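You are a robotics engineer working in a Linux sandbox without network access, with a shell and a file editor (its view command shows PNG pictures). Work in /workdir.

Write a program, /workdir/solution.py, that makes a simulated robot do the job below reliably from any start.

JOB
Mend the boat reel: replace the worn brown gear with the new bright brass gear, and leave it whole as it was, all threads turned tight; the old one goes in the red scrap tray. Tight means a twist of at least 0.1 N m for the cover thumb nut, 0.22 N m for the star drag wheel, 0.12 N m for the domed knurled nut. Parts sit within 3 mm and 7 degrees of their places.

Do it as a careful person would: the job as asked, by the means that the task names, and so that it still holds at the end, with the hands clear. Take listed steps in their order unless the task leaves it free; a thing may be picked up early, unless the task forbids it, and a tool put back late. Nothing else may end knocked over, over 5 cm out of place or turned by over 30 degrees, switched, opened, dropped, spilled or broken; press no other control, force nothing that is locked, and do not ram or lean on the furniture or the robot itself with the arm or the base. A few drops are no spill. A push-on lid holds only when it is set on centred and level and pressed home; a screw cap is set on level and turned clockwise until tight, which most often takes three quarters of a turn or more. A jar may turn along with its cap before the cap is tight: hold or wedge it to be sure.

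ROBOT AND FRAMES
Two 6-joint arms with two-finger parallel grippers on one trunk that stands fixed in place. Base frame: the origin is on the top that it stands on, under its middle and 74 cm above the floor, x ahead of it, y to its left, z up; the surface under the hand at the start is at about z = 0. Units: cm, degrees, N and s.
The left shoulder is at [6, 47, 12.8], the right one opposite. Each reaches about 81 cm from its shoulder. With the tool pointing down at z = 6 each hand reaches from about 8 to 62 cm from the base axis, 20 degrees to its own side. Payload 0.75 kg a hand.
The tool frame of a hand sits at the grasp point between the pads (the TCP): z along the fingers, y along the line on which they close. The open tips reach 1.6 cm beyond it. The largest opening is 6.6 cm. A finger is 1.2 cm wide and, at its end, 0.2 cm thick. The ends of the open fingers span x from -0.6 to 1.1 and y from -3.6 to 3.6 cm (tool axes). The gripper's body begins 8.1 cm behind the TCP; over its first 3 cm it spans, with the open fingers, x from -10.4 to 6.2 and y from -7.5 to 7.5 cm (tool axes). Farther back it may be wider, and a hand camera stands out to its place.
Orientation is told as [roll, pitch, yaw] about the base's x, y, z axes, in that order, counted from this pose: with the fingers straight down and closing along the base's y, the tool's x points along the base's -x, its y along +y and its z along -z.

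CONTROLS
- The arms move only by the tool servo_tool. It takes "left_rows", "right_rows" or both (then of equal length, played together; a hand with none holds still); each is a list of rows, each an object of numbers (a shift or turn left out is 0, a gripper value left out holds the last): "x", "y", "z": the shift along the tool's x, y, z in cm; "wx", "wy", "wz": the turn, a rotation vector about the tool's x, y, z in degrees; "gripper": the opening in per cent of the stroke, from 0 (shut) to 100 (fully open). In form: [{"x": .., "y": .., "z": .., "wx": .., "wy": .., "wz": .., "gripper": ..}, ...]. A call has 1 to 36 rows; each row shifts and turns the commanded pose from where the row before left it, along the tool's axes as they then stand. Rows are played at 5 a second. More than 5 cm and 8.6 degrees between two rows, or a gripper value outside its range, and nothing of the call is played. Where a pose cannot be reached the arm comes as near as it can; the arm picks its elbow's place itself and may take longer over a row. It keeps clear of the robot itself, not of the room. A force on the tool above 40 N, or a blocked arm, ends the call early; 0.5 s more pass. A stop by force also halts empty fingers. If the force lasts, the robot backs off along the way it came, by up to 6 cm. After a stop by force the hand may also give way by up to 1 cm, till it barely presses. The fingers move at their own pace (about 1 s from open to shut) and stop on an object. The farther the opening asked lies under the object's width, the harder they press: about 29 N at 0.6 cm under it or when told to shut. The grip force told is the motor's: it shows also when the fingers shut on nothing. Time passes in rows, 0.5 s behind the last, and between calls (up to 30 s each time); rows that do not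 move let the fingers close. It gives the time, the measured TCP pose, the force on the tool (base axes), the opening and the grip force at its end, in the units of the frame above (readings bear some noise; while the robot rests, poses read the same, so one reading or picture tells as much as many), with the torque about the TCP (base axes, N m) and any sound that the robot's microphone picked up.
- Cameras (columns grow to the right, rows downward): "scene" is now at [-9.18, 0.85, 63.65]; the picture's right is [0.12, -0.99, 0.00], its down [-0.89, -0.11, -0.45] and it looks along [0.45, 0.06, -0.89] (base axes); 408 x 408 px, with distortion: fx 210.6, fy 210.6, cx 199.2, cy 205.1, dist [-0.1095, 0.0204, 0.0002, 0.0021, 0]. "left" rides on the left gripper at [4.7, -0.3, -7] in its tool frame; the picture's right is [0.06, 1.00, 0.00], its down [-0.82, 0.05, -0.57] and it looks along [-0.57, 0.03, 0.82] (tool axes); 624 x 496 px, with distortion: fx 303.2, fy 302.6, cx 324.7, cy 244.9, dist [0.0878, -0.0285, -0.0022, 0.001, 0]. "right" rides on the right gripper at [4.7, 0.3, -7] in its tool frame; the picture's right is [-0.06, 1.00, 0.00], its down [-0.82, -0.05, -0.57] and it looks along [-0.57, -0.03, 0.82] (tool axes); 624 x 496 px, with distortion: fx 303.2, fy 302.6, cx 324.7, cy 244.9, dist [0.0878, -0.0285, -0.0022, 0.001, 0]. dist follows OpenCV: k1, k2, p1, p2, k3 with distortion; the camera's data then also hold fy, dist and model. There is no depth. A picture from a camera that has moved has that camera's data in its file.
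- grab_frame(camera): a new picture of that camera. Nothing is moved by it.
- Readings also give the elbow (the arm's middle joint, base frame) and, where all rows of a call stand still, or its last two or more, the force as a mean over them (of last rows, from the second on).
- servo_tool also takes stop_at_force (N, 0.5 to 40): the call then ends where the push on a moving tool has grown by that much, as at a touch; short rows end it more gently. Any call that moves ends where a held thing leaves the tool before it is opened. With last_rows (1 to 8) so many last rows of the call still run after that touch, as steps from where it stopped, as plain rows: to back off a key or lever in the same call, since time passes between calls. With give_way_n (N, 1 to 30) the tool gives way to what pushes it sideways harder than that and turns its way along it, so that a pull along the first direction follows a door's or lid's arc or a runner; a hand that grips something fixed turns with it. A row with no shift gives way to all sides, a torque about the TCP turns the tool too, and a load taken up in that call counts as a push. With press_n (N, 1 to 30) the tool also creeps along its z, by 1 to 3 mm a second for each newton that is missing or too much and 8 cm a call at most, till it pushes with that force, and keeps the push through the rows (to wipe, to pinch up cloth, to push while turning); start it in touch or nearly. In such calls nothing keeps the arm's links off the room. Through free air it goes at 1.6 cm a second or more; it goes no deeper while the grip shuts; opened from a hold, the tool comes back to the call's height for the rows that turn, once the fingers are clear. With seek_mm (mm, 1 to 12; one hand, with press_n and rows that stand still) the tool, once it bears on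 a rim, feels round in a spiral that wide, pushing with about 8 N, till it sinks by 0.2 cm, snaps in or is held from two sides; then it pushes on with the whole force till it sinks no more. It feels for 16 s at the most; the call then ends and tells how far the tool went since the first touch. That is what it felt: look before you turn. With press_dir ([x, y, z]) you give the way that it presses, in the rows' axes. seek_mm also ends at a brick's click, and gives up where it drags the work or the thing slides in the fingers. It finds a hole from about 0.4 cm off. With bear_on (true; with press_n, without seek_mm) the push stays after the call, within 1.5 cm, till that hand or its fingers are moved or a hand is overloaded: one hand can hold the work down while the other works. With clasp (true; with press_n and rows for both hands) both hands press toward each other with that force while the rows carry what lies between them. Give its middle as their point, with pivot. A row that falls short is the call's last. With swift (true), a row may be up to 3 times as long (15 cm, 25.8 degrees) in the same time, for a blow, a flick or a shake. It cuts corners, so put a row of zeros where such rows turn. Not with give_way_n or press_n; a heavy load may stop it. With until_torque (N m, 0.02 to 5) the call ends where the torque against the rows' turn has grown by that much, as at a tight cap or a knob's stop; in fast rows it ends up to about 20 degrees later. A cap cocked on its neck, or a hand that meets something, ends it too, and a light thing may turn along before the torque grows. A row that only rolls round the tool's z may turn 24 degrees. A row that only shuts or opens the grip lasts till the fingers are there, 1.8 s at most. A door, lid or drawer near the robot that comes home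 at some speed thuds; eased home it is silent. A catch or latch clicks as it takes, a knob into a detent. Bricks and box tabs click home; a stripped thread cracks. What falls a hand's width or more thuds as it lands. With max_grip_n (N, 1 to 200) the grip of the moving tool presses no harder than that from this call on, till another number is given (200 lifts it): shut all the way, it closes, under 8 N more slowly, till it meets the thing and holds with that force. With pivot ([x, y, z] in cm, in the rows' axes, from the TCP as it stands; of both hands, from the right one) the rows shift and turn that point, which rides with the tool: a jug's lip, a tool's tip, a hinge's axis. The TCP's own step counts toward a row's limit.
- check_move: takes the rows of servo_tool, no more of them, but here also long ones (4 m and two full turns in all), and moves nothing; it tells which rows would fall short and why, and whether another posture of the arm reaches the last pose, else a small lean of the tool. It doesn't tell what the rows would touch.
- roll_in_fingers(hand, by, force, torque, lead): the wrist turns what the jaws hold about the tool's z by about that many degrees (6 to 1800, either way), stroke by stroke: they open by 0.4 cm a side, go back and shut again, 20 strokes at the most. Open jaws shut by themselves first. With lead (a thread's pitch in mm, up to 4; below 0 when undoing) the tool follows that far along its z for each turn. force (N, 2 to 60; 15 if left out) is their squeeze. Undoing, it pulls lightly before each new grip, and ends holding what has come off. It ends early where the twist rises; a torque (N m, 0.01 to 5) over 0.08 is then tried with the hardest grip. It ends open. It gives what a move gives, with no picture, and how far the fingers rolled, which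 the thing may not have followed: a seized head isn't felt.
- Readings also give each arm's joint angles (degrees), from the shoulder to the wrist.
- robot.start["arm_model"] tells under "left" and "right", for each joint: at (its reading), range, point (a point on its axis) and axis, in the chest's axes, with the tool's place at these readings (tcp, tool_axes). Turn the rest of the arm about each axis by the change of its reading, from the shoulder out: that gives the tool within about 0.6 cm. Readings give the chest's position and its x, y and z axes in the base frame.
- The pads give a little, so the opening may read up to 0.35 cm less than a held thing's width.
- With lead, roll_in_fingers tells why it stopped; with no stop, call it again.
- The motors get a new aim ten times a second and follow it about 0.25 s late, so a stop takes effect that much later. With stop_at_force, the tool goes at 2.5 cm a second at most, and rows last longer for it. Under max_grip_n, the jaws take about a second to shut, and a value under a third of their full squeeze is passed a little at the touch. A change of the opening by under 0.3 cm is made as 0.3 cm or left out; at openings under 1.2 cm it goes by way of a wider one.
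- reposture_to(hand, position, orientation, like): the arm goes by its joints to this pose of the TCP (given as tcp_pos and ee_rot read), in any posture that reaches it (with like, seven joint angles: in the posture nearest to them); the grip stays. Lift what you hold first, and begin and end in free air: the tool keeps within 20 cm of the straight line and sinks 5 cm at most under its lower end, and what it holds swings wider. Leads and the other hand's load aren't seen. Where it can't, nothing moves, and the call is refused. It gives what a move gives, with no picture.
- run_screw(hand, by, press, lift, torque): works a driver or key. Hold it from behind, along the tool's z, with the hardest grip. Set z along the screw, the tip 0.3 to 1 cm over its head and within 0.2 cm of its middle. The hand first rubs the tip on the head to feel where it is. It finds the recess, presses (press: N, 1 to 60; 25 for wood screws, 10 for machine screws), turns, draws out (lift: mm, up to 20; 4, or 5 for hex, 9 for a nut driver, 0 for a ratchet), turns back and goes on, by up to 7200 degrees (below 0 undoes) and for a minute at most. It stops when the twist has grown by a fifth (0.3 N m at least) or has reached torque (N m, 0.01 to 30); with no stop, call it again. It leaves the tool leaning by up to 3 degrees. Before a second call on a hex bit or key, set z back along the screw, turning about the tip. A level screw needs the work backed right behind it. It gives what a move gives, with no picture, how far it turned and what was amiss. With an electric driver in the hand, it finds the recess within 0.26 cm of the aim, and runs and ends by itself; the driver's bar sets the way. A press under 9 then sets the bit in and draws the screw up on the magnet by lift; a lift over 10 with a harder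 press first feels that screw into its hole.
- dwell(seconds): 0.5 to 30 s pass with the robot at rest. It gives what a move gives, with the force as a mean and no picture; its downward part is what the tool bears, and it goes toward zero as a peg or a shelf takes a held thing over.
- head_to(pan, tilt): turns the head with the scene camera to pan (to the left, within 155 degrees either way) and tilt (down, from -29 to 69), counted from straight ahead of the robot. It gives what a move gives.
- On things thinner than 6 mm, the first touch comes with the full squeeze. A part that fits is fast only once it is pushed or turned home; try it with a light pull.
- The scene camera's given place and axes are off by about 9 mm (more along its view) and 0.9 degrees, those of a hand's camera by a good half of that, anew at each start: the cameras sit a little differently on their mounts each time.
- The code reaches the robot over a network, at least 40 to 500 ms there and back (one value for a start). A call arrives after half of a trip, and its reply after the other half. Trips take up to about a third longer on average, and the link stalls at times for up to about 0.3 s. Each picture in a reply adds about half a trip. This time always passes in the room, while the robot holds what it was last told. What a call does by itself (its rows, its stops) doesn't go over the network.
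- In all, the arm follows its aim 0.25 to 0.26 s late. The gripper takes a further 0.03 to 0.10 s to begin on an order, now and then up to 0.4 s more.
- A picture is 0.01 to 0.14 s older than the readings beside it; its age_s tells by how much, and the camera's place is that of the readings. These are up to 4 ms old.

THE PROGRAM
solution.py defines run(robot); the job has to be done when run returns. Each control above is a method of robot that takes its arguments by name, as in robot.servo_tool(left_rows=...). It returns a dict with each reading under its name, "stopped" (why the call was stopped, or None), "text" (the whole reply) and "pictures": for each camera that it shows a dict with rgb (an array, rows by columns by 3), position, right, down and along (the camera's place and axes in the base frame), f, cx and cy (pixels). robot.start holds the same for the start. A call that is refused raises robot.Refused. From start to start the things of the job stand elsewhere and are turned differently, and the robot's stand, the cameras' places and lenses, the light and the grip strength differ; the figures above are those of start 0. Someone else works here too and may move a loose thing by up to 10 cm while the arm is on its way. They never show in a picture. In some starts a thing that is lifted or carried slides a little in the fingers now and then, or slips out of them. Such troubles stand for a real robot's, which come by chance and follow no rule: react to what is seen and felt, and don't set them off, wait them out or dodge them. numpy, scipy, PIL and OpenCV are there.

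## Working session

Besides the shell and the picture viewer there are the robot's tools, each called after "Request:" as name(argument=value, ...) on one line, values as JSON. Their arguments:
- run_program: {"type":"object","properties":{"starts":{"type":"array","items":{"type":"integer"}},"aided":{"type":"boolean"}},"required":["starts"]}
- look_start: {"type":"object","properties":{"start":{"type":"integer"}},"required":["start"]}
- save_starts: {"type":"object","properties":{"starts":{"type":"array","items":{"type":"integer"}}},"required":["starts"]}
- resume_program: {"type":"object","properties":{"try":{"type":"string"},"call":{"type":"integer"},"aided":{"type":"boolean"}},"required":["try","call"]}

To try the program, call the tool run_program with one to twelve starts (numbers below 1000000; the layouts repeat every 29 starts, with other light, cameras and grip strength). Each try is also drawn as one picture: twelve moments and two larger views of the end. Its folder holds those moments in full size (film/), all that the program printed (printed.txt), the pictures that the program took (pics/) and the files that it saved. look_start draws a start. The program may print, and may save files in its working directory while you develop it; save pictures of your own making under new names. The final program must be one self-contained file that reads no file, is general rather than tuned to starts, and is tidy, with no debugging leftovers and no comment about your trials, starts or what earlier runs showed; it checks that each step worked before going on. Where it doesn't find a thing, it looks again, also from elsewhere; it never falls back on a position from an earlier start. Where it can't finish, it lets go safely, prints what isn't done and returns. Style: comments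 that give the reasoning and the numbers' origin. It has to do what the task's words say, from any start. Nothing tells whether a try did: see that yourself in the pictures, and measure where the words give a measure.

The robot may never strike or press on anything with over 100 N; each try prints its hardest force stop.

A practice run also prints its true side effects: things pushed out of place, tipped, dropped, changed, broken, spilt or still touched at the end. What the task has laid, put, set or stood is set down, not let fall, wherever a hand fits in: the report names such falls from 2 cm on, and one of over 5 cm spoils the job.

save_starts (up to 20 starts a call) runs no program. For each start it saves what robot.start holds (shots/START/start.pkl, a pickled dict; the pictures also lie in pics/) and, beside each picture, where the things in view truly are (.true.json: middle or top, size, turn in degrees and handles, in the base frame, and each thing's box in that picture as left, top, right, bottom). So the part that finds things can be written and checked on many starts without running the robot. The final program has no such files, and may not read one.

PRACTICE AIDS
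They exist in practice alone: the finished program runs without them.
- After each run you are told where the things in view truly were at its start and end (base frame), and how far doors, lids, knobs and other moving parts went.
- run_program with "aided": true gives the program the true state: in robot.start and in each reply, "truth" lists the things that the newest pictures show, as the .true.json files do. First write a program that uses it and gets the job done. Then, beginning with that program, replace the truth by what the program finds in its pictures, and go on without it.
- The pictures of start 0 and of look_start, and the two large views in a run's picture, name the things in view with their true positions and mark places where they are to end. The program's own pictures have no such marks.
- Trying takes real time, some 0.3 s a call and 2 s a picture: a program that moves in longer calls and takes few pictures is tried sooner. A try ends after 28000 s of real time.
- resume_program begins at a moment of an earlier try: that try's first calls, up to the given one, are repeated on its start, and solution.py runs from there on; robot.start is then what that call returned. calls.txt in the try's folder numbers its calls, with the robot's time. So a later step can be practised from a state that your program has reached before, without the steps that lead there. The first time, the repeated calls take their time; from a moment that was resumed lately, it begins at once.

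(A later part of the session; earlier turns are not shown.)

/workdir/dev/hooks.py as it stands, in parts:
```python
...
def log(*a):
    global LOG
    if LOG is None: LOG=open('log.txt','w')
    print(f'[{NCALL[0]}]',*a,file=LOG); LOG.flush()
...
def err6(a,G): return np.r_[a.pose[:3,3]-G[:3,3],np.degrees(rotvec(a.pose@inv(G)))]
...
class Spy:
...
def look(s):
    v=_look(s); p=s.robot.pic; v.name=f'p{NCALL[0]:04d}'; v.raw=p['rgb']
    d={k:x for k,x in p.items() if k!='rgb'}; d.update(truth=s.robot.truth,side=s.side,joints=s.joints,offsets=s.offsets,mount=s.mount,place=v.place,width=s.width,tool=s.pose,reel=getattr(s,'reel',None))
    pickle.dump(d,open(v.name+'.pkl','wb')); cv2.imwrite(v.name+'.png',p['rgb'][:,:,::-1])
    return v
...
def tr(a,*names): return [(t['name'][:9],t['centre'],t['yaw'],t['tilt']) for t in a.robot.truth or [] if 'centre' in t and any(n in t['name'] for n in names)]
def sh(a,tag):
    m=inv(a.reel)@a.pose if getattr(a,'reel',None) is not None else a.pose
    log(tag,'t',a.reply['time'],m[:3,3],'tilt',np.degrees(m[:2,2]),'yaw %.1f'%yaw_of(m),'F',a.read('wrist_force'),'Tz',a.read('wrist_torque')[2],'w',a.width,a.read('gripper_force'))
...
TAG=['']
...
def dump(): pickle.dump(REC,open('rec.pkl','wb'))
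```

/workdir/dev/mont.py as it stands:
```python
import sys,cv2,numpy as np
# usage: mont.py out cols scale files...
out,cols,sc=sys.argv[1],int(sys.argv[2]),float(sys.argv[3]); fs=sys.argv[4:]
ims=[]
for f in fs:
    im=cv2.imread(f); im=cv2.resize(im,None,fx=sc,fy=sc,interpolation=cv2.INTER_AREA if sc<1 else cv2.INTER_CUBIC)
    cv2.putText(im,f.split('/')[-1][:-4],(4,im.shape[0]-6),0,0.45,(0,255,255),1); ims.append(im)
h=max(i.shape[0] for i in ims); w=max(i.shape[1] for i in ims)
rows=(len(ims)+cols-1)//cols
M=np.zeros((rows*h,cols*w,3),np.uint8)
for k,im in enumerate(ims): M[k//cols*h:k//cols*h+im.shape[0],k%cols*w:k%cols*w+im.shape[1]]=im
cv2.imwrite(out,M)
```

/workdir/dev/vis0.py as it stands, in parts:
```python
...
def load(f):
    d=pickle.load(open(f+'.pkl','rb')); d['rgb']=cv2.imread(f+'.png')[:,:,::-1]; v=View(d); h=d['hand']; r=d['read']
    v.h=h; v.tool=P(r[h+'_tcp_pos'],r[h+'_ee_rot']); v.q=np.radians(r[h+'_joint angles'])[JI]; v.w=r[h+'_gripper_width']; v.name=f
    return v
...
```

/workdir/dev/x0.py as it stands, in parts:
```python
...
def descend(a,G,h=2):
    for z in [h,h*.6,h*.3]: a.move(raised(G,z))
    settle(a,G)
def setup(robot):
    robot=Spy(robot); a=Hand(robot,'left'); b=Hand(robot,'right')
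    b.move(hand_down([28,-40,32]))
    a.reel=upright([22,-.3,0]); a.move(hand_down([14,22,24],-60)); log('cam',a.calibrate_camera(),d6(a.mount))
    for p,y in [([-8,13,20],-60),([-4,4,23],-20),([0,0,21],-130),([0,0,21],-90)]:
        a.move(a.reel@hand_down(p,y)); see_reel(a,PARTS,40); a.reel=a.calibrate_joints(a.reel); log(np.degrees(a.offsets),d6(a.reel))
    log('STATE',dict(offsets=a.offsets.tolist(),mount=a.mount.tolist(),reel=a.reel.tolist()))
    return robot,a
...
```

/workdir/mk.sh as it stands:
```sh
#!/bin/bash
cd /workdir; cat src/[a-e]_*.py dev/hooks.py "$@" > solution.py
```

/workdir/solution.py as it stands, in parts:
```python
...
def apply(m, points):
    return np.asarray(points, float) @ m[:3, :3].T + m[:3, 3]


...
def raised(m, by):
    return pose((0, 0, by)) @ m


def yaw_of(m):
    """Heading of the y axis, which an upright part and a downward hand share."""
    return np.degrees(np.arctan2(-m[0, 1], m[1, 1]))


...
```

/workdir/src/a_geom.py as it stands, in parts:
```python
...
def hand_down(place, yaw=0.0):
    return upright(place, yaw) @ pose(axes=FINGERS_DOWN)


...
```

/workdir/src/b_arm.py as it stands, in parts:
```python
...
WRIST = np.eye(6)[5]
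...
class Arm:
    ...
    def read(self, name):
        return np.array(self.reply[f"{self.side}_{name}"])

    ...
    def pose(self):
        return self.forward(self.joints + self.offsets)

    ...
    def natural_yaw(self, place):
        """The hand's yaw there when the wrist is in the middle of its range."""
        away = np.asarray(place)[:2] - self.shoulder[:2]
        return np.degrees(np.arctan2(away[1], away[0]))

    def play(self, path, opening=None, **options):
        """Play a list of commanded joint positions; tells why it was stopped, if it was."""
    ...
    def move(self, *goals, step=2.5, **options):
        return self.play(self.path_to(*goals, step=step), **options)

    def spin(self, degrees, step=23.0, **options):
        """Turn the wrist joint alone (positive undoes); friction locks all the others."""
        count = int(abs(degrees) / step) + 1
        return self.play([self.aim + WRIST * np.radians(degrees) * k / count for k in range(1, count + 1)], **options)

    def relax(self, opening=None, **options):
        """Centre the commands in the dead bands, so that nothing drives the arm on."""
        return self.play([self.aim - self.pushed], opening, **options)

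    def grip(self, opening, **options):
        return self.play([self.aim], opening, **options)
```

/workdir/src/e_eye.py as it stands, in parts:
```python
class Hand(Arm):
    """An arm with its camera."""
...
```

Request:
run_program(starts=[3], aided=true)

```text
start 3: the program ran to its end; ended at 148 s after 159 calls; force stops 0; side effects: none; picture: runs/015_start3/film.png
truly, at the start (base frame, cm): bright brass gear middle [20.4, -16.9, 1.6], turned -31.0 degrees; gear case cover middle [22.0, 1.0, 9.9], turned -90.0 degrees; twin knob handle middle [22.0, -0.3, 15.6], turned -90.0 degrees; cover thumb nut middle [24.1, 3.8, 11.3], turned -90.0 degrees; cover thumb nut middle [19.9, 3.8, 11.3], turned -90.0 degrees; star drag wheel middle [22.0, -0.5, 13.2], turned -90.0 degrees; domed knurled nut middle [22.0, -0.3, 15.3], turned -90.0 degrees; red scrap tray top [21.3, 18.0, 0.4], turned -90.0 degrees; red scrap tray middle [21.3, 18.0, 1.1], turned -90.0 degrees; yellow parts board middle [22.9, -22.3, 0.9], turned -91.0 degrees; surf reel spool middle [30.8, 38.8, 3.0], turned -90.0 degrees; leaflet middle [53.4, 1.3, 13.3], turned -92.0 degrees; clutch hood middle [20.3, 38.5, 1.7], turned -90.0 degrees; white parts board middle [27.2, 45.0, 0.8], turned -90.0 degrees; roller clutch middle [19.8, 46.2, 1.6], turned -90.0 degrees; surf reel rotor middle [30.6, 50.5, 3.7], turned -90.0 degrees
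truly, at the end (base frame, cm): bright brass gear middle [20.4, -16.9, 1.6], turned -31.0 degrees; gear case cover middle [22.0, 1.0, 9.9], turned -90.0 degrees; twin knob handle middle [22.0, -0.3, 15.6], turned -90.0 degrees; cover thumb nut middle [24.1, 3.8, 11.3], turned -90.0 degrees; cover thumb nut middle [19.9, 3.8, 11.3], turned -90.0 degrees; star drag wheel middle [22.0, -0.5, 13.2], turned -90.0 degrees; domed knurled nut middle [22.0, -0.3, 15.3], turned -90.0 degrees; red scrap tray top [21.3, 18.0, 0.4], turned -90.0 degrees; red scrap tray middle [21.3, 18.0, 1.1], turned -90.0 degrees; yellow parts board middle [22.9, -22.3, 0.9], turned -91.0 degrees; leaflet middle [53.4, 1.3, 13.3], turned -92.0 degrees; clutch hood middle [20.3, 38.5, 1.7], turned -90.0 degrees; surf reel spool middle [30.8, 38.8, 3.0], turned -90.0 degrees
```

```bash
cd /workdir && tail -n +11 runs/015_start3/log.txt | cut -c1-220
```

```text
[24] settle 1 [-0.05 -0.01 -0.07 -0.24 -0.02 -0.18]
[26] nut in tool [-0.99  0.05  1.04] -> [-1.1   0.04  0.92] w 1.56 4.5
[29] settle 1 [ 0.01  0.    0.08 -0.04 -0.03 -0.2 ]
[31] nut in tool [-0.8  -0.01  1.18] -> [-0.68  0.02  1.  ] w 1.84 7.4
[34] settle 1 [-0.04  0.01  0.07  0.08  0.07  0.29]
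[36] nut in tool [-0.61  0.04  1.17] -> [-0.41  0.04  1.16] w 1.96 7.7
[39] settle 1 [-0.03  0.03 -0.06  0.18  0.16 -0.02]
[41] nut in tool [-0.33  0.03  1.03] -> [-0.15  0.02  1.04] w 2.06 6.2
[48] settle 5 [ 0.01 -0.04  0.03  0.07 -0.04 -0.03]
[50] nut in tool [ 0.04 -0.02  1.13] -> [0.06 0.02 1.13] w 2.06 6.3
[53] settle 1 [ 0.04 -0.04 -0.07  0.26 -0.34 -0.06]
[55] nut in tool [ 0.53 -0.05  1.04] -> [0.59 0.02 1.07] w 2.04 8.4
[57] settle 0 [-0.   -0.01  0.01 -0.23 -0.12 -0.06]
[59] nut in tool [ 1.02 -0.    1.11] -> [1.09 0.02 1.15] w 1.97 7.8
[63] settle 2 [-0.03 -0.06 -0.07 -0.01  0.27 -0.48]
[65] nut in tool [1.36 0.02 1.03] -> [1.29 0.02 0.53] w 1.89 7.6
[71] settle 4 [-0.01  0.03 -0.13  0.19  0.06  0.  ]
[73] nut in tool [1.57 0.01 0.98] -> [ 1.65 -0.    1.04] w 1.51 8.1
[80] settle 5 [ 0.15 -0.14  0.18 -0.61  0.2  -0.12]
[82] nut in tool [ 1.76 -0.15  1.76] -> [1.66 0.01 1.71] w 1.43 6.2
[88] settle 4 [ 0.03  0.05  0.05  0.19 -0.04  0.28]
[90] nut in tool [ 1.24 -0.02  1.65] -> [1.23 0.   1.88] w 1.9 7.0
[94] settle 2 [-0.01 -0.01  0.09 -0.22  0.08 -0.09]
[96] nut in tool [1.02 0.01 1.69] -> [1.   0.   1.53] w 1.99 7.8
[98] settle 0 [ 0.02 -0.02  0.04  0.08  0.07  0.12]
[100] nut in tool [ 0.52 -0.02  1.64] -> [0.46 0.02 1.65] w 2.04 9.0
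[107] settle 5 [-0.09 -0.08  0.03 -0.22  0.18 -0.05]
[109] nut in tool [0.09 0.09 1.63] -> [0.1  0.02 1.29] w 2.04 8.9
[116] settle 5 [ 0.06  0.    0.02 -0.25 -0.22 -0.13]
[118] nut in tool [-0.29 -0.07  1.62] -> [-0.42  0.03  1.25] w 1.96 7.9
[121] settle 1 [ 0.02  0.04  0.01 -0.13  0.07  0.08]
[123] nut in tool [-0.64 -0.01  1.62] -> [-0.64  0.02  1.62] w 1.87 7.8
[125] settle 0 [-0.04 -0.04  0.07 -0.13  0.07 -0.02]
[127] nut in tool [-0.76  0.04  1.67] -> [-0.92  0.01  1.66] w 1.56 6.2
[134] settle 5 [-0.08 -0.05  0.28 -0.43 -0.11  0.02]
[136] nut in tool [0.47 0.07 2.17] -> [ 0.58 -0.    2.26] w 2.06 4.9
[140] settle 2 [-0.03 -0.04 -0.01 -0.12  0.07 -0.09]
[142] nut in tool [0.45 0.03 2.04] -> [0.46 0.03 1.95] w 2.04 8.7
[149] settle 5 [-0.16  0.06 -0.29  0.5   0.34  0.1 ]
[151] nut in tool [0.33 0.17 1.91] -> [0.26 0.01 1.94] w 2.04 9.0
[155] settle 2 [ 0.06  0.03  0.06 -0.14 -0.23 -0.  ]
[157] nut in tool [ 0.38 -0.07  2.4 ] -> [ 0.27 -0.01  2.38] w 1.8 7.0
```

```bash
cd /workdir && cat > dev/x3.py <<'E'
def run(robot):
    robot=Spy(robot); a=Hand(robot,'left'); b=Hand(robot,'right')
    b.move(hand_down([28,-40,32]))
    a.move(hand_down([30,8,23],-60)); a.move(hand_down([31,8,18],-60))
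    c=a.joints.copy(); W=WRIST*np.radians(1.2)
    def go(q): a.play([q+W,q,q,q])
    for j,amp in [(0,1.0),(1,3.0),(2,1.2),(3,1.2),(4,1.2)]:
        TAG[0]=f'j{j}'
        for s in [.25,.5,.75,1,.75,.5,.25,0,-.25,-.5,-.75,-1,-.75,-.5,-.25,0]:
            go(c+np.eye(6)[j]*np.radians(amp*s))
    TAG[0]='wait'
    go(c+np.radians([1,2,1,1,1,0]))
    for k in range(3): a.play([a.aim]*5)
    TAG[0]='spin'
    for k in [160,-320,320,-160]: a.spin(k); a.play([a.aim]*4)
    TAG[0]='tiny'
    for k in range(10): go(a.aim+np.radians([0,0,0,0,.08,0]))
    for k in range(10): go(a.aim+np.radians([0,.05,0,0,0,0]))
    dump()
E
./mk.sh dev/x0.py dev/x3.py
```

```text
(no output)
```

Request:
run_program(starts=[3], aided=true)

```text
start 3: the program ran to its end; ended at 169 s after 115 calls; force stops 0; side effects: none; picture: runs/016_start3/film.png
truly, at the start (base frame, cm): bright brass gear middle [20.4, -16.9, 1.6], turned -31.0 degrees; gear case cover middle [22.0, 1.0, 9.9], turned -90.0 degrees; twin knob handle middle [22.0, -0.3, 15.6], turned -90.0 degrees; cover thumb nut middle [24.1, 3.8, 11.3], turned -90.0 degrees; cover thumb nut middle [19.9, 3.8, 11.3], turned -90.0 degrees; star drag wheel middle [22.0, -0.5, 13.2], turned -90.0 degrees; domed knurled nut middle [22.0, -0.3, 15.3], turned -90.0 degrees; red scrap tray top [21.3, 18.0, 0.4], turned -90.0 degrees; red scrap tray middle [21.3, 18.0, 1.1], turned -90.0 degrees; yellow parts board middle [22.9, -22.3, 0.9], turned -91.0 degrees; surf reel spool middle [30.8, 38.8, 3.0], turned -90.0 degrees; leaflet middle [53.4, 1.3, 13.3], turned -92.0 degrees; clutch hood middle [20.3, 38.5, 1.7], turned -90.0 degrees; white parts board middle [27.2, 45.0, 0.8], turned -90.0 degrees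; roller clutch middle [19.8, 46.2, 1.6], turned -90.0 degrees; surf reel rotor middle [30.6, 50.5, 3.7], turned -90.0 degrees
truly, at the end (base frame, cm): bright brass gear middle [20.4, -16.9, 1.6], turned -31.0 degrees; gear case cover middle [22.0, 1.0, 9.9], turned -90.0 degrees; twin knob handle middle [22.0, -0.3, 15.6], turned -90.0 degrees; cover thumb nut middle [24.1, 3.8, 11.3], turned -90.0 degrees; cover thumb nut middle [19.9, 3.8, 11.3], turned -90.0 degrees; star drag wheel middle [22.0, -0.5, 13.2], turned -90.0 degrees; domed knurled nut middle [22.0, -0.3, 15.3], turned -90.0 degrees; red scrap tray top [21.3, 18.0, 0.4], turned -90.0 degrees; red scrap tray middle [21.3, 18.0, 1.1], turned -90.0 degrees; leaflet middle [53.4, 1.3, 13.3], turned -92.0 degrees; surf reel spool middle [30.8, 38.8, 3.0], turned -90.0 degrees; clutch hood middle [20.3, 38.5, 1.7], turned -90.0 degrees; yellow parts board middle [22.9, -22.3, 0.9], turned -91.0 degrees; white parts board middle [27.2, 45.0, 0.8], turned -90.0 degrees; roller clutch middle [19.8, 46.2, 1.6], turned -90.0 degrees; surf reel rotor middle [30.6, 50.5, 3.7], turned -90.0 degrees
```

```bash
cd /workdir && python3 - <<'E'
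import pickle,numpy as np
np.set_printoptions(precision=2,suppress=True,linewidth=200,sign=' ',floatmode='fixed')
R=pickle.load(open('runs/016_start3/rec.pkl','rb'))
c=R[2]['q']
for j in range(5):
    S=[r for r in R if r['tag']==f'j{j}']
    print('cmd',j,np.array([np.degrees(r['path'][-1]-c)[j] for r in S]))
    for i in ([j] if j in (0,3) else [1,2,4]): print('  q',i,np.array([np.degrees(r['q']-c)[i] for r in S]))
for t in ['wait','spin','tiny']:
    S=[r for r in R if r['tag']==t]; print(t)
    for i in range(5): print('  q',i,np.array([np.degrees(r['q']-c)[i] for r in S]))
E
```

```text
cmd 0 [ 0.25  0.50  0.75  1.00  0.75  0.50  0.25  0.00 -0.25 -0.50 -0.75 -1.00 -0.75 -0.50 -0.25  0.00]
  q 0 [ 0.05  0.27  0.52  0.86  0.86  0.67  0.40  0.21 -0.02 -0.32 -0.59 -0.73 -0.73 -0.46 -0.27 -0.03]
cmd 1 [ 0.75  1.50  2.25  3.00  2.25  1.50  0.75  0.00 -0.75 -1.50 -2.25 -3.00 -2.25 -1.50 -0.75  0.00]
  q 1 [ 0.16  0.82  1.53  2.21  2.21  2.21  2.17  1.49  1.19  0.25 -0.52 -1.20 -1.26 -1.22 -1.10 -0.53]
  q 2 [ 0.03  0.04  0.05  0.08  0.08  0.08  0.15  0.23  0.24  0.19  0.15  0.14  0.20  0.14 -0.04  0.12]
  q 4 [ 0.00 -0.17 -0.09 -0.30 -0.10 -0.10 -0.13 -0.22 -0.14  0.05  0.16  0.15  0.04  0.06  0.33  0.19]
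cmd 2 [ 0.30  0.60  0.90  1.20  0.90  0.60  0.30  0.00 -0.30 -0.60 -0.90 -1.20 -0.90 -0.60 -0.30  0.00]
  q 1 [-0.48 -0.32 -0.30 -0.34 -0.37 -0.28 -0.31 -0.19 -0.17 -0.24 -0.22 -0.26 -0.20 -0.14 -0.19 -0.17]
  q 2 [ 0.06  0.40  0.39  0.85  0.90  0.63  0.46 -0.11 -0.24 -0.24 -0.28 -1.02 -1.10 -1.03 -0.38 -0.05]
  q 4 [ 0.22 -0.08  0.11  0.18  0.27  0.25  0.24  0.39  0.30  0.17 -0.30  0.27  0.20  0.07 -0.13 -0.20]
cmd 3 [ 0.30  0.60  0.90  1.20  0.90  0.60  0.30  0.00 -0.30 -0.60 -0.90 -1.20 -0.90 -0.60 -0.30  0.00]
  q 3 [ 0.00  0.40  0.40  0.80  0.81  0.31  0.21  0.10 -0.50 -0.79 -0.89 -1.28 -1.11 -1.11 -0.50 -0.50]
cmd 4 [ 0.30  0.60  0.90  1.20  0.90  0.60  0.30  0.00 -0.30 -0.60 -0.90 -1.20 -0.90 -0.60 -0.30  0.00]
  q 1 [-0.20 -0.23 -0.23 -0.19 -0.25 -0.21 -0.24 -0.19 -0.18 -0.20 -0.20 -0.21 -0.16 -0.17 -0.16 -0.19]
  q 2 [-0.02  0.04  0.09 -0.05  0.04  0.01 -0.02  0.16  0.15  0.17  0.14  0.16  0.09  0.11  0.07  0.13]
  q 4 [ 0.21  0.49  0.94  1.24  1.10  0.78  0.74 -0.28 -0.28 -0.28 -1.15 -1.16 -0.93 -0.75 -0.53 -0.14]
wait
  q 0 [ 0.90  0.90  0.90  0.90]
  q 1 [ 1.41  1.41  1.41  1.41]
  q 2 [ 0.60  0.60  0.60  0.60]
  q 3 [ 0.67  0.67  0.67  0.67]
  q 4 [ 1.02  1.02  1.02  1.02]
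spin
  q 0 [ 0.99  0.98  1.04  1.03  1.05  1.05  1.10  1.03]
  q 1 [ 1.60  1.60  1.54  1.59  1.66  1.67  1.75  1.75]
  q 2 [ 0.60  0.61  1.12  1.06  1.03  1.01  0.98  0.99]
  q 3 [ 0.78  0.80  0.69  0.72  0.81  0.84  0.76  0.82]
  q 4 [ 1.14  1.14  0.72  0.84  1.10  1.11  1.10  1.01]
tiny
  q 0 [ 1.06  1.04  1.07  1.08  1.10  1.07  1.06  1.08  1.03  1.07  1.04  1.06  1.10  1.06  1.08  1.05  1.06  1.08  1.08  1.10]
  q 1 [ 1.74  1.74  1.74  1.75  1.73  1.72  1.73  1.73  1.74  1.70  1.72  1.72  1.82  1.79  1.84  1.82  1.90  1.94  1.96  2.35]
  q 2 [ 0.97  0.98  1.00  0.96  1.03  1.05  1.04  1.04  1.00  1.07  1.05  1.04  0.90  1.01  0.92  1.06  0.98  1.11  1.08  0.88]
  q 3 [ 0.63  0.81  0.69  0.74  0.70  0.62  0.91  0.73  0.81  0.63  0.87  0.72  0.69  0.61  0.71  0.78  0.59  0.59  0.68  0.66]
  q 4 [ 1.12  1.13  1.41  1.22  1.48  1.46  1.48  1.47  1.79  1.76  1.79  1.77  2.11  1.64  1.77  1.76  1.85  1.87  1.89  2.11]
```

```bash
cd /workdir && cat > dev/x3.py <<'E'
def run(robot):
    robot=Spy(robot); a=Hand(robot,'left'); b=Hand(robot,'right')
    b.move(hand_down([28,-40,32]))
    a.move(hand_down([30,8,23],-60)); a.move(hand_down([31,8,18],-60))
    c=a.joints.copy(); A=c-np.radians([1,0,1.5,1.5,1.5,0])
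    TAG[0]='rep'
    for k in range(10): a.play([A,A,A,c,c,c,c])
    TAG[0]='sweep'
    for k in range(20): q=c+np.radians([0,0,0,0,.05*k,0]); a.play([A,A,A,q,q,q,q])
    TAG[0]='slow'
    for k in range(20): q=c+np.radians([0,0,0,0,.05*k,0]); a.play([A,A,A]+[A+(q-A)*t for t in (.4,.7,.85,.93,.97,.99,1,1)])
    TAG[0]='nudge'
    a.play([A,A,A,c,c,c,c])
    for k in range(12): a.play([c+np.radians([0,0,0,0,0,.01*(k+1)])]*2)
    TAG[0]='nudge2'
    for k in range(12): a.play([c+np.radians([0,0,0,0,0,.2*(k+1)])]*2)
    TAG[0]='one'
    for k in range(4):
        a.play([A,A,A,c]); a.play([c]); a.play([c])
    dump()
E
./mk.sh dev/x0.py dev/x3.py
```

```text
(no output)
```

Request:
run_program(starts=[3], aided=true)

```text
start 3: the program ran to its end; ended at 160 s after 90 calls; force stops 0; side effects: none; picture: runs/017_start3/film.png
truly, at the start (base frame, cm): bright brass gear middle [20.4, -16.9, 1.6], turned -31.0 degrees; gear case cover middle [22.0, 1.0, 9.9], turned -90.0 degrees; twin knob handle middle [22.0, -0.3, 15.6], turned -90.0 degrees; cover thumb nut middle [24.1, 3.8, 11.3], turned -90.0 degrees; cover thumb nut middle [19.9, 3.8, 11.3], turned -90.0 degrees; star drag wheel middle [22.0, -0.5, 13.2], turned -90.0 degrees; domed knurled nut middle [22.0, -0.3, 15.3], turned -90.0 degrees; red scrap tray top [21.3, 18.0, 0.4], turned -90.0 degrees; red scrap tray middle [21.3, 18.0, 1.1], turned -90.0 degrees; yellow parts board middle [22.9, -22.3, 0.9], turned -91.0 degrees; surf reel spool middle [30.8, 38.8, 3.0], turned -90.0 degrees; leaflet middle [53.4, 1.3, 13.3], turned -92.0 degrees; clutch hood middle [20.3, 38.5, 1.7], turned -90.0 degrees; white parts board middle [27.2, 45.0, 0.8], turned -90.0 degrees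; roller clutch middle [19.8, 46.2, 1.6], turned -90.0 degrees; surf reel rotor middle [30.6, 50.5, 3.7], turned -90.0 degrees
truly, at the end (base frame, cm): bright brass gear middle [20.4, -16.9, 1.6], turned -31.0 degrees; gear case cover middle [22.0, 1.0, 9.9], turned -90.0 degrees; twin knob handle middle [22.0, -0.3, 15.6], turned -90.0 degrees; cover thumb nut middle [24.1, 3.8, 11.3], turned -90.0 degrees; cover thumb nut middle [19.9, 3.8, 11.3], turned -90.0 degrees; star drag wheel middle [22.0, -0.5, 13.2], turned -90.0 degrees; domed knurled nut middle [22.0, -0.3, 15.3], turned -90.0 degrees; red scrap tray top [21.3, 18.0, 0.4], turned -90.0 degrees; red scrap tray middle [21.3, 18.0, 1.1], turned -90.0 degrees; leaflet middle [53.4, 1.3, 13.3], turned -92.0 degrees; surf reel spool middle [30.8, 38.8, 3.0], turned -90.0 degrees; yellow parts board middle [22.9, -22.3, 0.9], turned -91.0 degrees; clutch hood middle [20.3, 38.5, 1.7], turned -90.0 degrees; white parts board middle [27.2, 45.0, 0.8], turned -90.0 degrees; roller clutch middle [19.8, 46.2, 1.6], turned -90.0 degrees
```

```bash
cd /workdir && python3 - <<'E'
import pickle,numpy as np
np.set_printoptions(precision=2,suppress=True,linewidth=200,sign=' ',floatmode='fixed')
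R=pickle.load(open('runs/017_start3/rec.pkl','rb'))
c=R[2]['q']
for t in ['rep','sweep','slow','nudge','nudge2','one']:
    S=[r for r in R if r['tag']==t]; print(t)
    for i in range(5): print('  q',i,np.array([np.degrees(r['q']-c)[i] for r in S]))
    print('  tau',np.array([r['tau'][2] for r in S]))
E
```

```text
rep
  q 0 [-0.23 -0.15 -0.15 -0.17 -0.09 -0.18 -0.01 -0.01  0.11  0.04]
  q 1 [-0.00  0.05  0.06  0.03 -0.01 -0.00  0.04  0.01  0.04  0.06]
  q 2 [-0.36 -0.05 -0.32 -0.33 -0.47 -0.47 -0.60 -0.40 -0.68 -0.45]
  q 3 [-0.28 -0.28 -0.38 -0.28 -0.27 -0.27 -0.18 -0.27 -0.47 -0.19]
  q 4 [ 0.05 -0.51 -0.16 -0.21 -0.04 -0.24  0.05 -0.23 -0.08  0.09]
  tau [-0.84 -3.51 -3.04 -1.59 -1.67 -2.74 -2.55 -3.00 -2.85  0.70]
sweep
  q 0 [-0.08  0.04  0.06  0.05  0.08 -0.09 -0.02 -0.16 -0.11  0.06  0.09  0.03 -0.13  0.05  0.03  0.07  0.05 -0.06 -0.05 -0.06]
  q 1 [ 0.07 -0.01  0.04  0.03 -0.00  0.03  0.04  0.06  0.05 -0.04  0.01  0.04 -0.01 -0.03  0.08 -0.05 -0.03  0.03  0.03  0.00]
  q 2 [-0.24  0.06 -0.10 -0.31 -0.13 -0.26 -0.12 -0.03  0.21  0.21  0.87  0.06 -0.69 -0.54 -0.54 -0.27 -0.22 -0.14  0.14 -0.54]
  q 3 [-0.28 -0.40 -0.40 -0.19 -0.19 -0.20 -0.20 -0.30 -0.20 -0.31 -0.33 -0.11 -0.19 -0.30 -0.31 -0.22 -0.32 -0.22 -0.11 -0.11]
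  q 4 [-0.35 -0.16 -0.06  0.07 -0.08  0.32  0.17 -0.04 -0.17 -0.09 -0.19  0.10  0.39  0.46  0.75  0.71  0.74  0.50  0.12  0.73]
  tau [-3.22 -3.73 -2.93 -1.63 -3.26 -0.24 -1.20 -3.38 -3.30 -3.45 -2.92 -3.45 -2.93 -2.79 -2.72 -2.31 -1.25 -2.92 -3.09 -2.67]
slow
  q 0 [-0.03 -0.12 -0.06 -0.05 -0.03  0.04 -0.03 -0.04 -0.03 -0.03  0.03 -0.01 -0.07 -0.03  0.01 -0.03 -0.12 -0.16 -0.07  0.01]
  q 1 [ 0.05 -0.01  0.05  0.02 -0.01  0.06  0.05 -0.03  0.01 -0.05  0.00  0.07  0.02  0.02 -0.00 -0.01  0.07  0.03  0.03  0.05]
  q 2 [-0.33  0.19 -0.15 -0.14 -0.10 -0.16 -0.30  0.12 -0.01 -0.11 -0.04  0.12  0.20 -0.30  0.10 -0.17  0.05 -0.09 -0.04 -0.00]
  q 3 [-0.48 -0.28 -0.18 -0.09 -0.18 -0.29 -0.49 -0.29 -0.30 -0.40 -0.30 -0.41 -0.21 -0.39 -0.31 -0.29 -0.31 -0.30 -0.41 -0.32]
  q 4 [-0.23 -0.59 -0.31 -0.18 -0.30 -0.11  0.03 -0.41 -0.01  0.14 -0.08 -0.01  0.07  0.06  0.09  0.07  0.07  0.14  0.19  0.44]
  tau [-1.35 -3.49 -3.32 -3.10 -2.30 -1.16 -3.08 -2.82 -0.56 -3.27 -2.30 -3.34  0.84 -2.17 -0.35 -2.55 -0.91 -2.55 -2.67 -0.22]
nudge
  q 0 [ 0.11  0.11  0.12  0.12  0.12  0.12  0.12  0.13  0.13  0.11  0.10  0.10  0.10]
  q 1 [-0.02 -0.02 -0.05 -0.05 -0.05 -0.05 -0.05  0.07  0.07  0.00  0.07  0.07  0.07]
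  q 2 [-0.07 -0.07  0.01  0.01  0.01  0.01  0.01 -0.07 -0.07  0.04 -0.04 -0.04 -0.04]
  q 3 [-0.57 -0.57 -0.57 -0.57 -0.57 -0.57 -0.57 -0.58 -0.58 -0.37 -0.38 -0.38 -0.38]
  q 4 [-0.63 -0.63 -0.69 -0.69 -0.69 -0.69 -0.69 -0.53 -0.53 -0.66 -0.44 -0.44 -0.44]
  tau [-2.78 -2.72 -2.59 -3.22 -2.68 -2.82 -2.49 -2.79 -3.30 -2.19 -0.91 -0.88 -0.70]
nudge2
  q 0 [ 0.10  0.10  0.13  0.13  0.11  0.11  0.10  0.10  0.09  0.09  0.11  0.11]
  q 1 [ 0.07  0.07 -0.03 -0.03 -0.04 -0.04 -0.02 -0.02 -0.03 -0.03 -0.03 -0.03]
  q 2 [-0.04 -0.04  0.07  0.07  0.08  0.08  0.05  0.05  0.06  0.06  0.07  0.07]
  q 3 [-0.38 -0.38 -0.29 -0.29 -0.29 -0.29 -0.29 -0.29 -0.30 -0.30 -0.40 -0.40]
  q 4 [-0.44 -0.44 -0.35 -0.35 -0.35 -0.35 -0.34 -0.34 -0.34 -0.34 -0.34 -0.34]
  tau [-0.93 -2.25  1.66  1.76 -1.00  0.06  0.23  0.16 -0.07  0.35 -1.52 -1.37]
one
  q 0 [-0.23 -0.19 -0.19 -0.19 -0.13 -0.13 -0.04 -0.01 -0.01  0.01  0.03  0.03]
  q 1 [ 0.05  0.08  0.08  0.07 -0.01 -0.01  0.01 -0.04 -0.04 -0.00  0.00  0.00]
  q 2 [-0.50 -0.53 -0.53 -0.58 -0.41 -0.41  0.22  0.29  0.29 -0.52 -0.57 -0.57]
  q 3 [-0.35 -0.36 -0.36 -0.36 -0.26 -0.26 -0.46 -0.36 -0.36 -0.45 -0.36 -0.36]
  q 4 [-0.46 -0.37 -0.37 -0.21 -0.29 -0.29 -1.05 -0.97 -0.97 -0.50 -0.25 -0.25]
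  tau [-2.58 -2.10 -2.37 -2.39 -2.36 -2.23 -3.22 -2.65 -2.54 -1.46 -1.74 -1.92]
```

```bash
cd /workdir && sed -i 's/DEAD_BAND = np.radians(.*/DEAD_BAND = np.radians([0.3, 1.7, 0.4, 0.25, 0.1, 0.1])/' src/b_arm.py && cat >> dev/hooks.py <<'E'
import base64,zlib
def save_state(name,**objs):
    keep={}
    for k,o in objs.items(): keep[k]={a:b for a,b in o.__dict__.items() if a not in('robot','reply')} if hasattr(o,'__dict__') else o
    keep['n']=NCALL[0]; pickle.dump(keep,open(f'state_{name}.pkl','wb')); log('CHECKPOINT',name); dump()
def load_hand(robot,d):
    h=object.__new__(Hand); h.__dict__.update(d); h.robot=robot; h.reply=robot.start; return h
E
cat > dev/embed.py <<'E'
import sys,base64,zlib,pickle
b=open(sys.argv[1],'rb').read()
open('/workdir/solution.py','a').write(f"\nSTATE_BYTES=zlib.decompress(base64.b64decode({base64.b64encode(zlib.compress(b))!r}))\n")
E
cat > dev/x5.py <<'E'
def wrist(a): return np.degrees(a.joints[5])
def at(a,p,w=None):
    P=apply(a.reel,p); return hand_down(P,yaw_of(a.pose) if w is None else a.natural_yaw(P)+w)
def keep(a,G,tol=.15):
    for i in range(4):
        e=err6(a,G)
        if np.hypot(*e[:2])<tol and abs(e[2])<tol: break
        a.move(G)
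    if i: a.relax()
def lift(a,h,step=.5):
    G=a.pose; G=hand_down(G[:3,3],yaw_of(G))
    for z in np.arange(step,h+.01,step):
        if a.move(raised(G,z)): break
        sh(a,'   lift')
def strokes(a,name,p,opening,n,pitch=.1,sweep=320,shut=0,grip=200):
    p=np.array(p,float)
    for k in range(n):
        if k: a.grip(opening); a.spin(-sweep); sh(a,'  back'); keep(a,at(a,p+[0,0,pitch*k*sweep/360]))
        a.grip(shut,max_grip_n=grip); sh(a,'  grip')
        a.spin(sweep); sh(a,f'spun {sweep*(k+1)}'); a.look(); log(tr(a,name))
def park(a,xy,z,yaw=None):
    G=hand_down([*xy,z],a.natural_yaw(xy) if yaw is None else yaw); up=a.pose.copy(); up[2,3]=max(up[2,3],21); over=G.copy(); over[2,3]=21
    a.move(up); a.look(); a.move(over,raised(G,4)); a.look(); descend(a,G); sh(a,'down'); a.look(); a.relax(a.width+1.2); a.look(); a.move(raised(G,1),raised(G,4)); a.look(); a.move(over)
def tour(a,z=20):
    a.grip(6.6)
    for p,y in [([-3,4,z],-30),([0,2,z],-150),([0,0,z],60)]:
        a.move(a.reel@hand_down(p,y)); a.look()
def go(a,p,w,opening,high=21):
    G=at(a,p,w); over=G.copy(); over[2,3]=high; a.grip(opening); a.move(over); a.move(raised(G,3)); descend(a,G); a.relax(); sh(a,'at'); a.look()
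E
cat > dev/x6.py <<'E'
def run(robot):
    robot,a=setup(robot)
    go(a,[0,0,16.15],-160,3.2)
    strokes(a,'dome',[0,0,16.15],3.2,8)
    lift(a,2); a.look(); log(tr(a,'dome','handle','star'))
    park(a,[31,14],1.7); tour(a,21); a.grip(3.); save_state('dome',a=a)
    go(a,[0,0,15.35],-90-a.natural_yaw(a.reel[:3,3])+yaw_of(a.reel),3.0)
    a.grip(0,max_grip_n=15); sh(a,'grip handle'); a.look(); lift(a,2.5); a.look(); log(tr(a,'handle','star'))
    park(a,[11,22],1.55,-90); tour(a,18); a.grip(4.6); save_state('handle',a=a); log(tr(a,'handle','star'))
E
./mk.sh dev/x0.py dev/x5.py dev/x6.py
```

```text
(no output)
```

Request:
run_program(starts=[3], aided=true)

```text
start 3: the program ran to its end; ended at 182 s after 150 calls; force stops 2, the hardest at 43 N; side effects: none; picture: runs/018_start3/film.png
truly, at the start (base frame, cm): bright brass gear middle [20.4, -16.9, 1.6], turned -31.0 degrees; gear case cover middle [22.0, 1.0, 9.9], turned -90.0 degrees; twin knob handle middle [22.0, -0.3, 15.6], turned -90.0 degrees; cover thumb nut middle [24.1, 3.8, 11.3], turned -90.0 degrees; cover thumb nut middle [19.9, 3.8, 11.3], turned -90.0 degrees; star drag wheel middle [22.0, -0.5, 13.2], turned -90.0 degrees; domed knurled nut middle [22.0, -0.3, 15.3], turned -90.0 degrees; red scrap tray top [21.3, 18.0, 0.4], turned -90.0 degrees; red scrap tray middle [21.3, 18.0, 1.1], turned -90.0 degrees; yellow parts board middle [22.9, -22.3, 0.9], turned -91.0 degrees; surf reel spool middle [30.8, 38.8, 3.0], turned -90.0 degrees; leaflet middle [53.4, 1.3, 13.3], turned -92.0 degrees; clutch hood middle [20.3, 38.5, 1.7], turned -90.0 degrees; white parts board middle [27.2, 45.0, 0.8], turned -90.0 degrees; roller clutch middle [19.8, 46.2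, 1.6], turned -90.0 degrees; surf reel rotor middle [30.6, 50.5, 3.7], turned -90.0 degrees
truly, at the end (base frame, cm): bright brass gear middle [20.4, -16.9, 1.6], turned -31.0 degrees; gear case cover middle [22.0, 1.0, 9.9], turned -90.0 degrees; white spacer sleeve middle [22.0, -0.3, 11.5], turned -90.0 degrees; twin knob handle middle [21.9, -0.3, 15.6], turned 3.0 degrees; cover thumb nut middle [24.1, 3.8, 11.3], turned -90.0 degrees; cover thumb nut middle [19.9, 3.8, 11.3], turned -90.0 degrees; star drag wheel middle [22.0, -0.5, 13.2], turned -90.0 degrees; domed knurled nut middle [31.4, 14.4, 0.8], turned 163.0 degrees; red scrap tray top [21.3, 18.0, 0.4], turned -90.0 degrees; red scrap tray middle [21.3, 18.0, 1.1], turned -90.0 degrees; yellow parts board middle [22.9, -22.3, 0.9], turned -91.0 degrees; leaflet middle [53.4, 1.3, 13.3], turned -92.0 degrees; clutch hood middle [20.3, 38.5, 1.7], turned -90.0 degrees; surf reel spool middle [30.8, 38.8, 3.0], turned -90.0 degrees
```

```bash
cd /workdir && tail -n +11 runs/018_start3/log.txt | cut -c1-200; python3 dev/mont.py m.png 5 0.5 $(ls runs/018_start3/p0*.png | tail -20)
```

```text
[27] settle 2 [ 0.05 -0.04 -0.04 -0.17 -0.11  0.01]
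[28] at t 30.0 [-0.06 -0.01 16.11] tilt [-0.25 -0.18] yaw 129.0 F [ 0.1 -1.6 -1.1] Tz -0.03 w 3.16 0.1
[30]   grip t 31.3 [-0.01  0.01 16.11] tilt [-0.17 -0.13] yaw 129.0 F [  4.  -13.2   6.1] Tz -0.01 w 1.97 32.1
[31] spun 320 t 34.7 [-0.02 -0.   16.18] tilt [-0.15 -0.2 ] yaw 88.3 F [  3.  -10.2   7.6] Tz -0.03 w 1.97 32.4
[32] [('domed knu', [22.0, -0.3, 15.4], -130.0, 0)]
[34]   back t 39.2 [-0.04  0.02 16.04] tilt [-0.17 -0.11] yaw 129.5 F [-0.5  2.3 -2.9] Tz -0.01 w 3.18 0.1
[40]   grip t 44.3 [-0.03 -0.04 16.24] tilt [ 0.11 -0.15] yaw 129.5 F [-1.5  4.5  0. ] Tz 0.01 w 1.97 31.9
[41] spun 640 t 47.7 [-0.02 -0.02 16.31] tilt [ 0.05 -0.21] yaw 88.5 F [  3.7 -11.8   9.7] Tz -0.02 w 1.96 32.6
[42] [('domed knu', [22.0, -0.3, 15.4], -171.0, 0)]
[44]   back t 52.2 [-0.04  0.01 16.32] tilt [-0.04 -0.12] yaw 129.9 F [ 1.7 -5.   2.6] Tz -0.02 w 3.16 0.0
[45]   grip t 53.2 [-0.05  0.03 16.29] tilt [-0.01  0.01] yaw 129.5 F [-2.8  7.6  0.1] Tz -0.02 w 1.96 31.8
[46] spun 960 t 56.6 [-0.    0.06 16.38] tilt [-0.04 -0.11] yaw 88.6 F [-0.7  3.   3.8] Tz -0.05 w 1.96 31.7
[47] [('domed knu', [22.0, -0.3, 15.5], 148.0, 0)]
[49]   back t 61.3 [-0.02  0.01 16.34] tilt [ 0.02 -0.2 ] yaw 130.1 F [  4.1 -11.9   5.9] Tz -0.01 w 3.16 0.1
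[50]   grip t 62.3 [-0.05  0.01 16.29] tilt [ 0.03 -0.22] yaw 129.3 F [-0.9  0.2  0.6] Tz 0.02 w 1.94 31.5
[51] spun 1280 t 65.6 [-0.04  0.01 16.37] tilt [ 0.05 -0.21] yaw 88.6 F [-1.3  1.2  3.4] Tz -0.05 w 1.94 31.8
[52] [('domed knu', [22.0, -0.3, 15.6], 107.0, 0)]
[54]   back t 70.2 [-0.06  0.05 16.35] tilt [-0.1  -0.04] yaw 130.0 F [-0.1  1.5  0.5] Tz -0.01 w 3.23 0.1
[58]   grip t 73.5 [ 0.05 -0.1  16.59] tilt [0.06 0.08] yaw 130.0 F [ 0.2  1.8 -0.8] Tz -0.03 w 1.96 32.3
[59] spun 1600 t 76.9 [-0.03 -0.12 16.65] tilt [ 0.15 -0.1 ] yaw 89.2 F [ 1.8 -6.   5.5] Tz 0.0 w 1.96 32.1
[60] [('domed knu', [22.0, -0.3, 15.7], 65.0, 0)]
[62]   back t 81.5 [ 0.01 -0.02 16.67] tilt [0.06 0.09] yaw 130.2 F [-0.1 -2.5  0.8] Tz 0.03 w 3.15 0.0
[63]   grip t 82.7 [-0.01 -0.03 16.67] tilt [0.06 0.08] yaw 129.9 F [ 1.7 -7.2  2.7] Tz 0.02 w 1.96 31.8
[64] spun 1920 t 86.2 [-0.02 -0.04 16.73] tilt [ 0.05 -0.09] yaw 89.3 F [ 1.3 -3.1  6.4] Tz -0.05 w 1.96 31.7
[65] [('domed knu', [22.0, -0.3, 15.8], 24.0, 0)]
[67]   back t 90.8 [-0.03 -0.01 16.73] tilt [-0.02  0.03] yaw 130.4 F [ 0.4 -0.3  1.7] Tz 0.01 w 3.15 0.0
[68]   grip t 91.8 [-0.   -0.04 16.73] tilt [ 0.04 -0.06] yaw 130.0 F [-0.1  0.1  0.4] Tz 0.0 w 1.96 32.2
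[69] spun 2240 t 95.2 [-0.01 -0.04 16.8 ] tilt [ 0.15 -0.1 ] yaw 89.3 F [ 1.9 -4.2  7.7] Tz -0.01 w 1.96 31.2
[70] [('domed knu', [22.0, -0.3, 15.9], -16.0, 0)]
[72]   back t 99.9 [ 0.04  0.02 16.71] tilt [ 0.04 -0.05] yaw 130.6 F [-1.9  3.5 -2.4] Tz 0.03 w 3.15 0.0
[73]   grip t 100.9 [ 0.02  0.01 16.71] tilt [ 0.04 -0.06] yaw 130.1 F [ 0.8 -0.8  1.6] Tz 0.03 w 1.96 31.4
[74] spun 2560 t 104.3 [ 0.04 -0.02 16.71] tilt [ 0.15 -0.09] yaw 89.8 F [-1.9  4.8 -0.3] Tz 0.0 w 1.96 32.1
[75] [('domed knu', [22.0, -0.3, 15.9], -55.0, 0)]
[76]    lift t 105.3 [ 0.07  0.03 17.13] tilt [-0.05 -0.08] yaw 89.8 F [-7.2 19.  -7.3] Tz -0.03 w 1.96 31.7
[77]    lift t 106.1 [ 0.11 -0.04 17.74] tilt [0.07 0.22] yaw 89.9 F [-5.6 20.9 -7.6] Tz -0.04 w 1.96 32.0
[78]    lift t 106.9 [-0.06 -0.03 17.83] tilt [-0.03  0.33] yaw 89.7 F [-2.7 11.9 -8.9] Tz 0.01 w 1.96 32.2
[79]    lift t 107.7 [-0.06 -0.05 18.63] tilt [-0.13  0.13] yaw 89.6 F [-3.5  8.5 -9.2] Tz 0.06 w 1.96 32.4
[80] [('twin knob', [22.0, -0.4, 15.6], -8.0, 1), ('star drag', [22.0, -0.5, 13.2], -90.0, 0), ('domed knu', [22.0, -0.3, 17.8], -56.0, 0)]
[93] settle 5 [ 0.01  0.1  -0.06  0.27 -0.05 -0.11]
[93] down t 121.1 [ 9.19 14.69  1.64] tilt [0.04 0.27] yaw -52.2 F [ 2.5 -5.1 -4.7] Tz 0.05 w 1.96 32.6
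[107] CHECKPOINT dome
[119] settle 5 [ 0.05 -0.04  0.79 -0.79 -0.21  0.01]
[120] at t 147.9 [ 0.05 -0.04 16.14] tilt [ 0.23 -0.58] yaw -90.0 F [-2.4 12.1 28. ] Tz -0.06 w 2.96 0.2
[122] grip handle t 153.2 [-0.05 -0.06 16.1 ] tilt [ 0.23 -0.48] yaw -89.9 F [-2.  10.2 29.4] Tz 0.07 w 1.72 15.3
[124]    lift t 154.1 [-0.03 -0.04 16.11] tilt [-0.23  0.34] yaw -89.9 F [-6.4 22.1 25. ] Tz -0.01 w 1.72 15.4
[125]    lift t 154.9 [-0.02  0.18 16.1 ] tilt [-0.39  1.45] yaw -90.0 F [-3.6 17.7 14.2] Tz -0.02 w 1.7 15.5
[126]    lift t 155.7 [-0.04  0.06 16.13] tilt [-0.47  1.95] yaw -90.0 F [-4.4 18.5  0.4] Tz 0.02 w 1.7 15.6
[127]    >> servo_tool {} stopped in row 1 (left hand): the held thing left the tool; the commanded pose is now the measured one
[128] [('twin knob', [21.9, -0.3, 15.6], -10.0, 3), ('star drag', [22.0, -0.5, 13.2], -90.0, 0)]
[129]    >> servo_tool {} stops so far: 1, the hardest at 40 N | stopped in row 2 (left hand): the force on the tool passed its limit at 40 N (the readings are from after the stop); the commanded pose
[131]    >> servo_tool {} stops so far: 2, the hardest at 43 N | stopped in row 2 (left hand): the force on the tool passed its limit at 43 N (the readings are from after the stop); the commanded pose
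[133]    >> servo_tool {} stops so far: 2, the hardest at 43 N
[134]    >> servo_tool {} stops so far: 2, the hardest at 43 N
[135]    >> servo_tool {} stops so far: 2, the hardest at 43 N
[136]    >> servo_tool {} stops so far: 2, the hardest at 43 N
[136] settle 0 [-0.04 -0.04  0.06 -0.19  0.19 -0.13]
[136] down t 165.4 [-10.96  22.28   1.61] tilt [-0.19 -0.19] yaw -89.4 F [-0.5 -2.6 15.6] Tz -0.02 w 0.0 25.0
[138]    >> servo_tool {} stops so far: 2, the hardest at 43 N
[140]    >> servo_tool {} stops so far: 2, the hardest at 43 N
[142]    >> servo_tool {} stops so far: 2, the hardest at 43 N
[143]    >> servo_tool {} stops so far: 2, the hardest at 43 N
[144]    >> servo_tool {} stops so far: 2, the hardest at 43 N
[146]    >> servo_tool {} stops so far: 2, the hardest at 43 N
[148]    >> servo_tool {} stops so far: 2, the hardest at 43 N
[150]    >> servo_tool {} stops so far: 2, the hardest at 43 N
[150] CHECKPOINT handle
[150] [('twin knob', [21.9, -0.3, 15.6], 3.0, 2), ('star drag', [22.0, -0.5, 13.2], -90.0, 0)]
```

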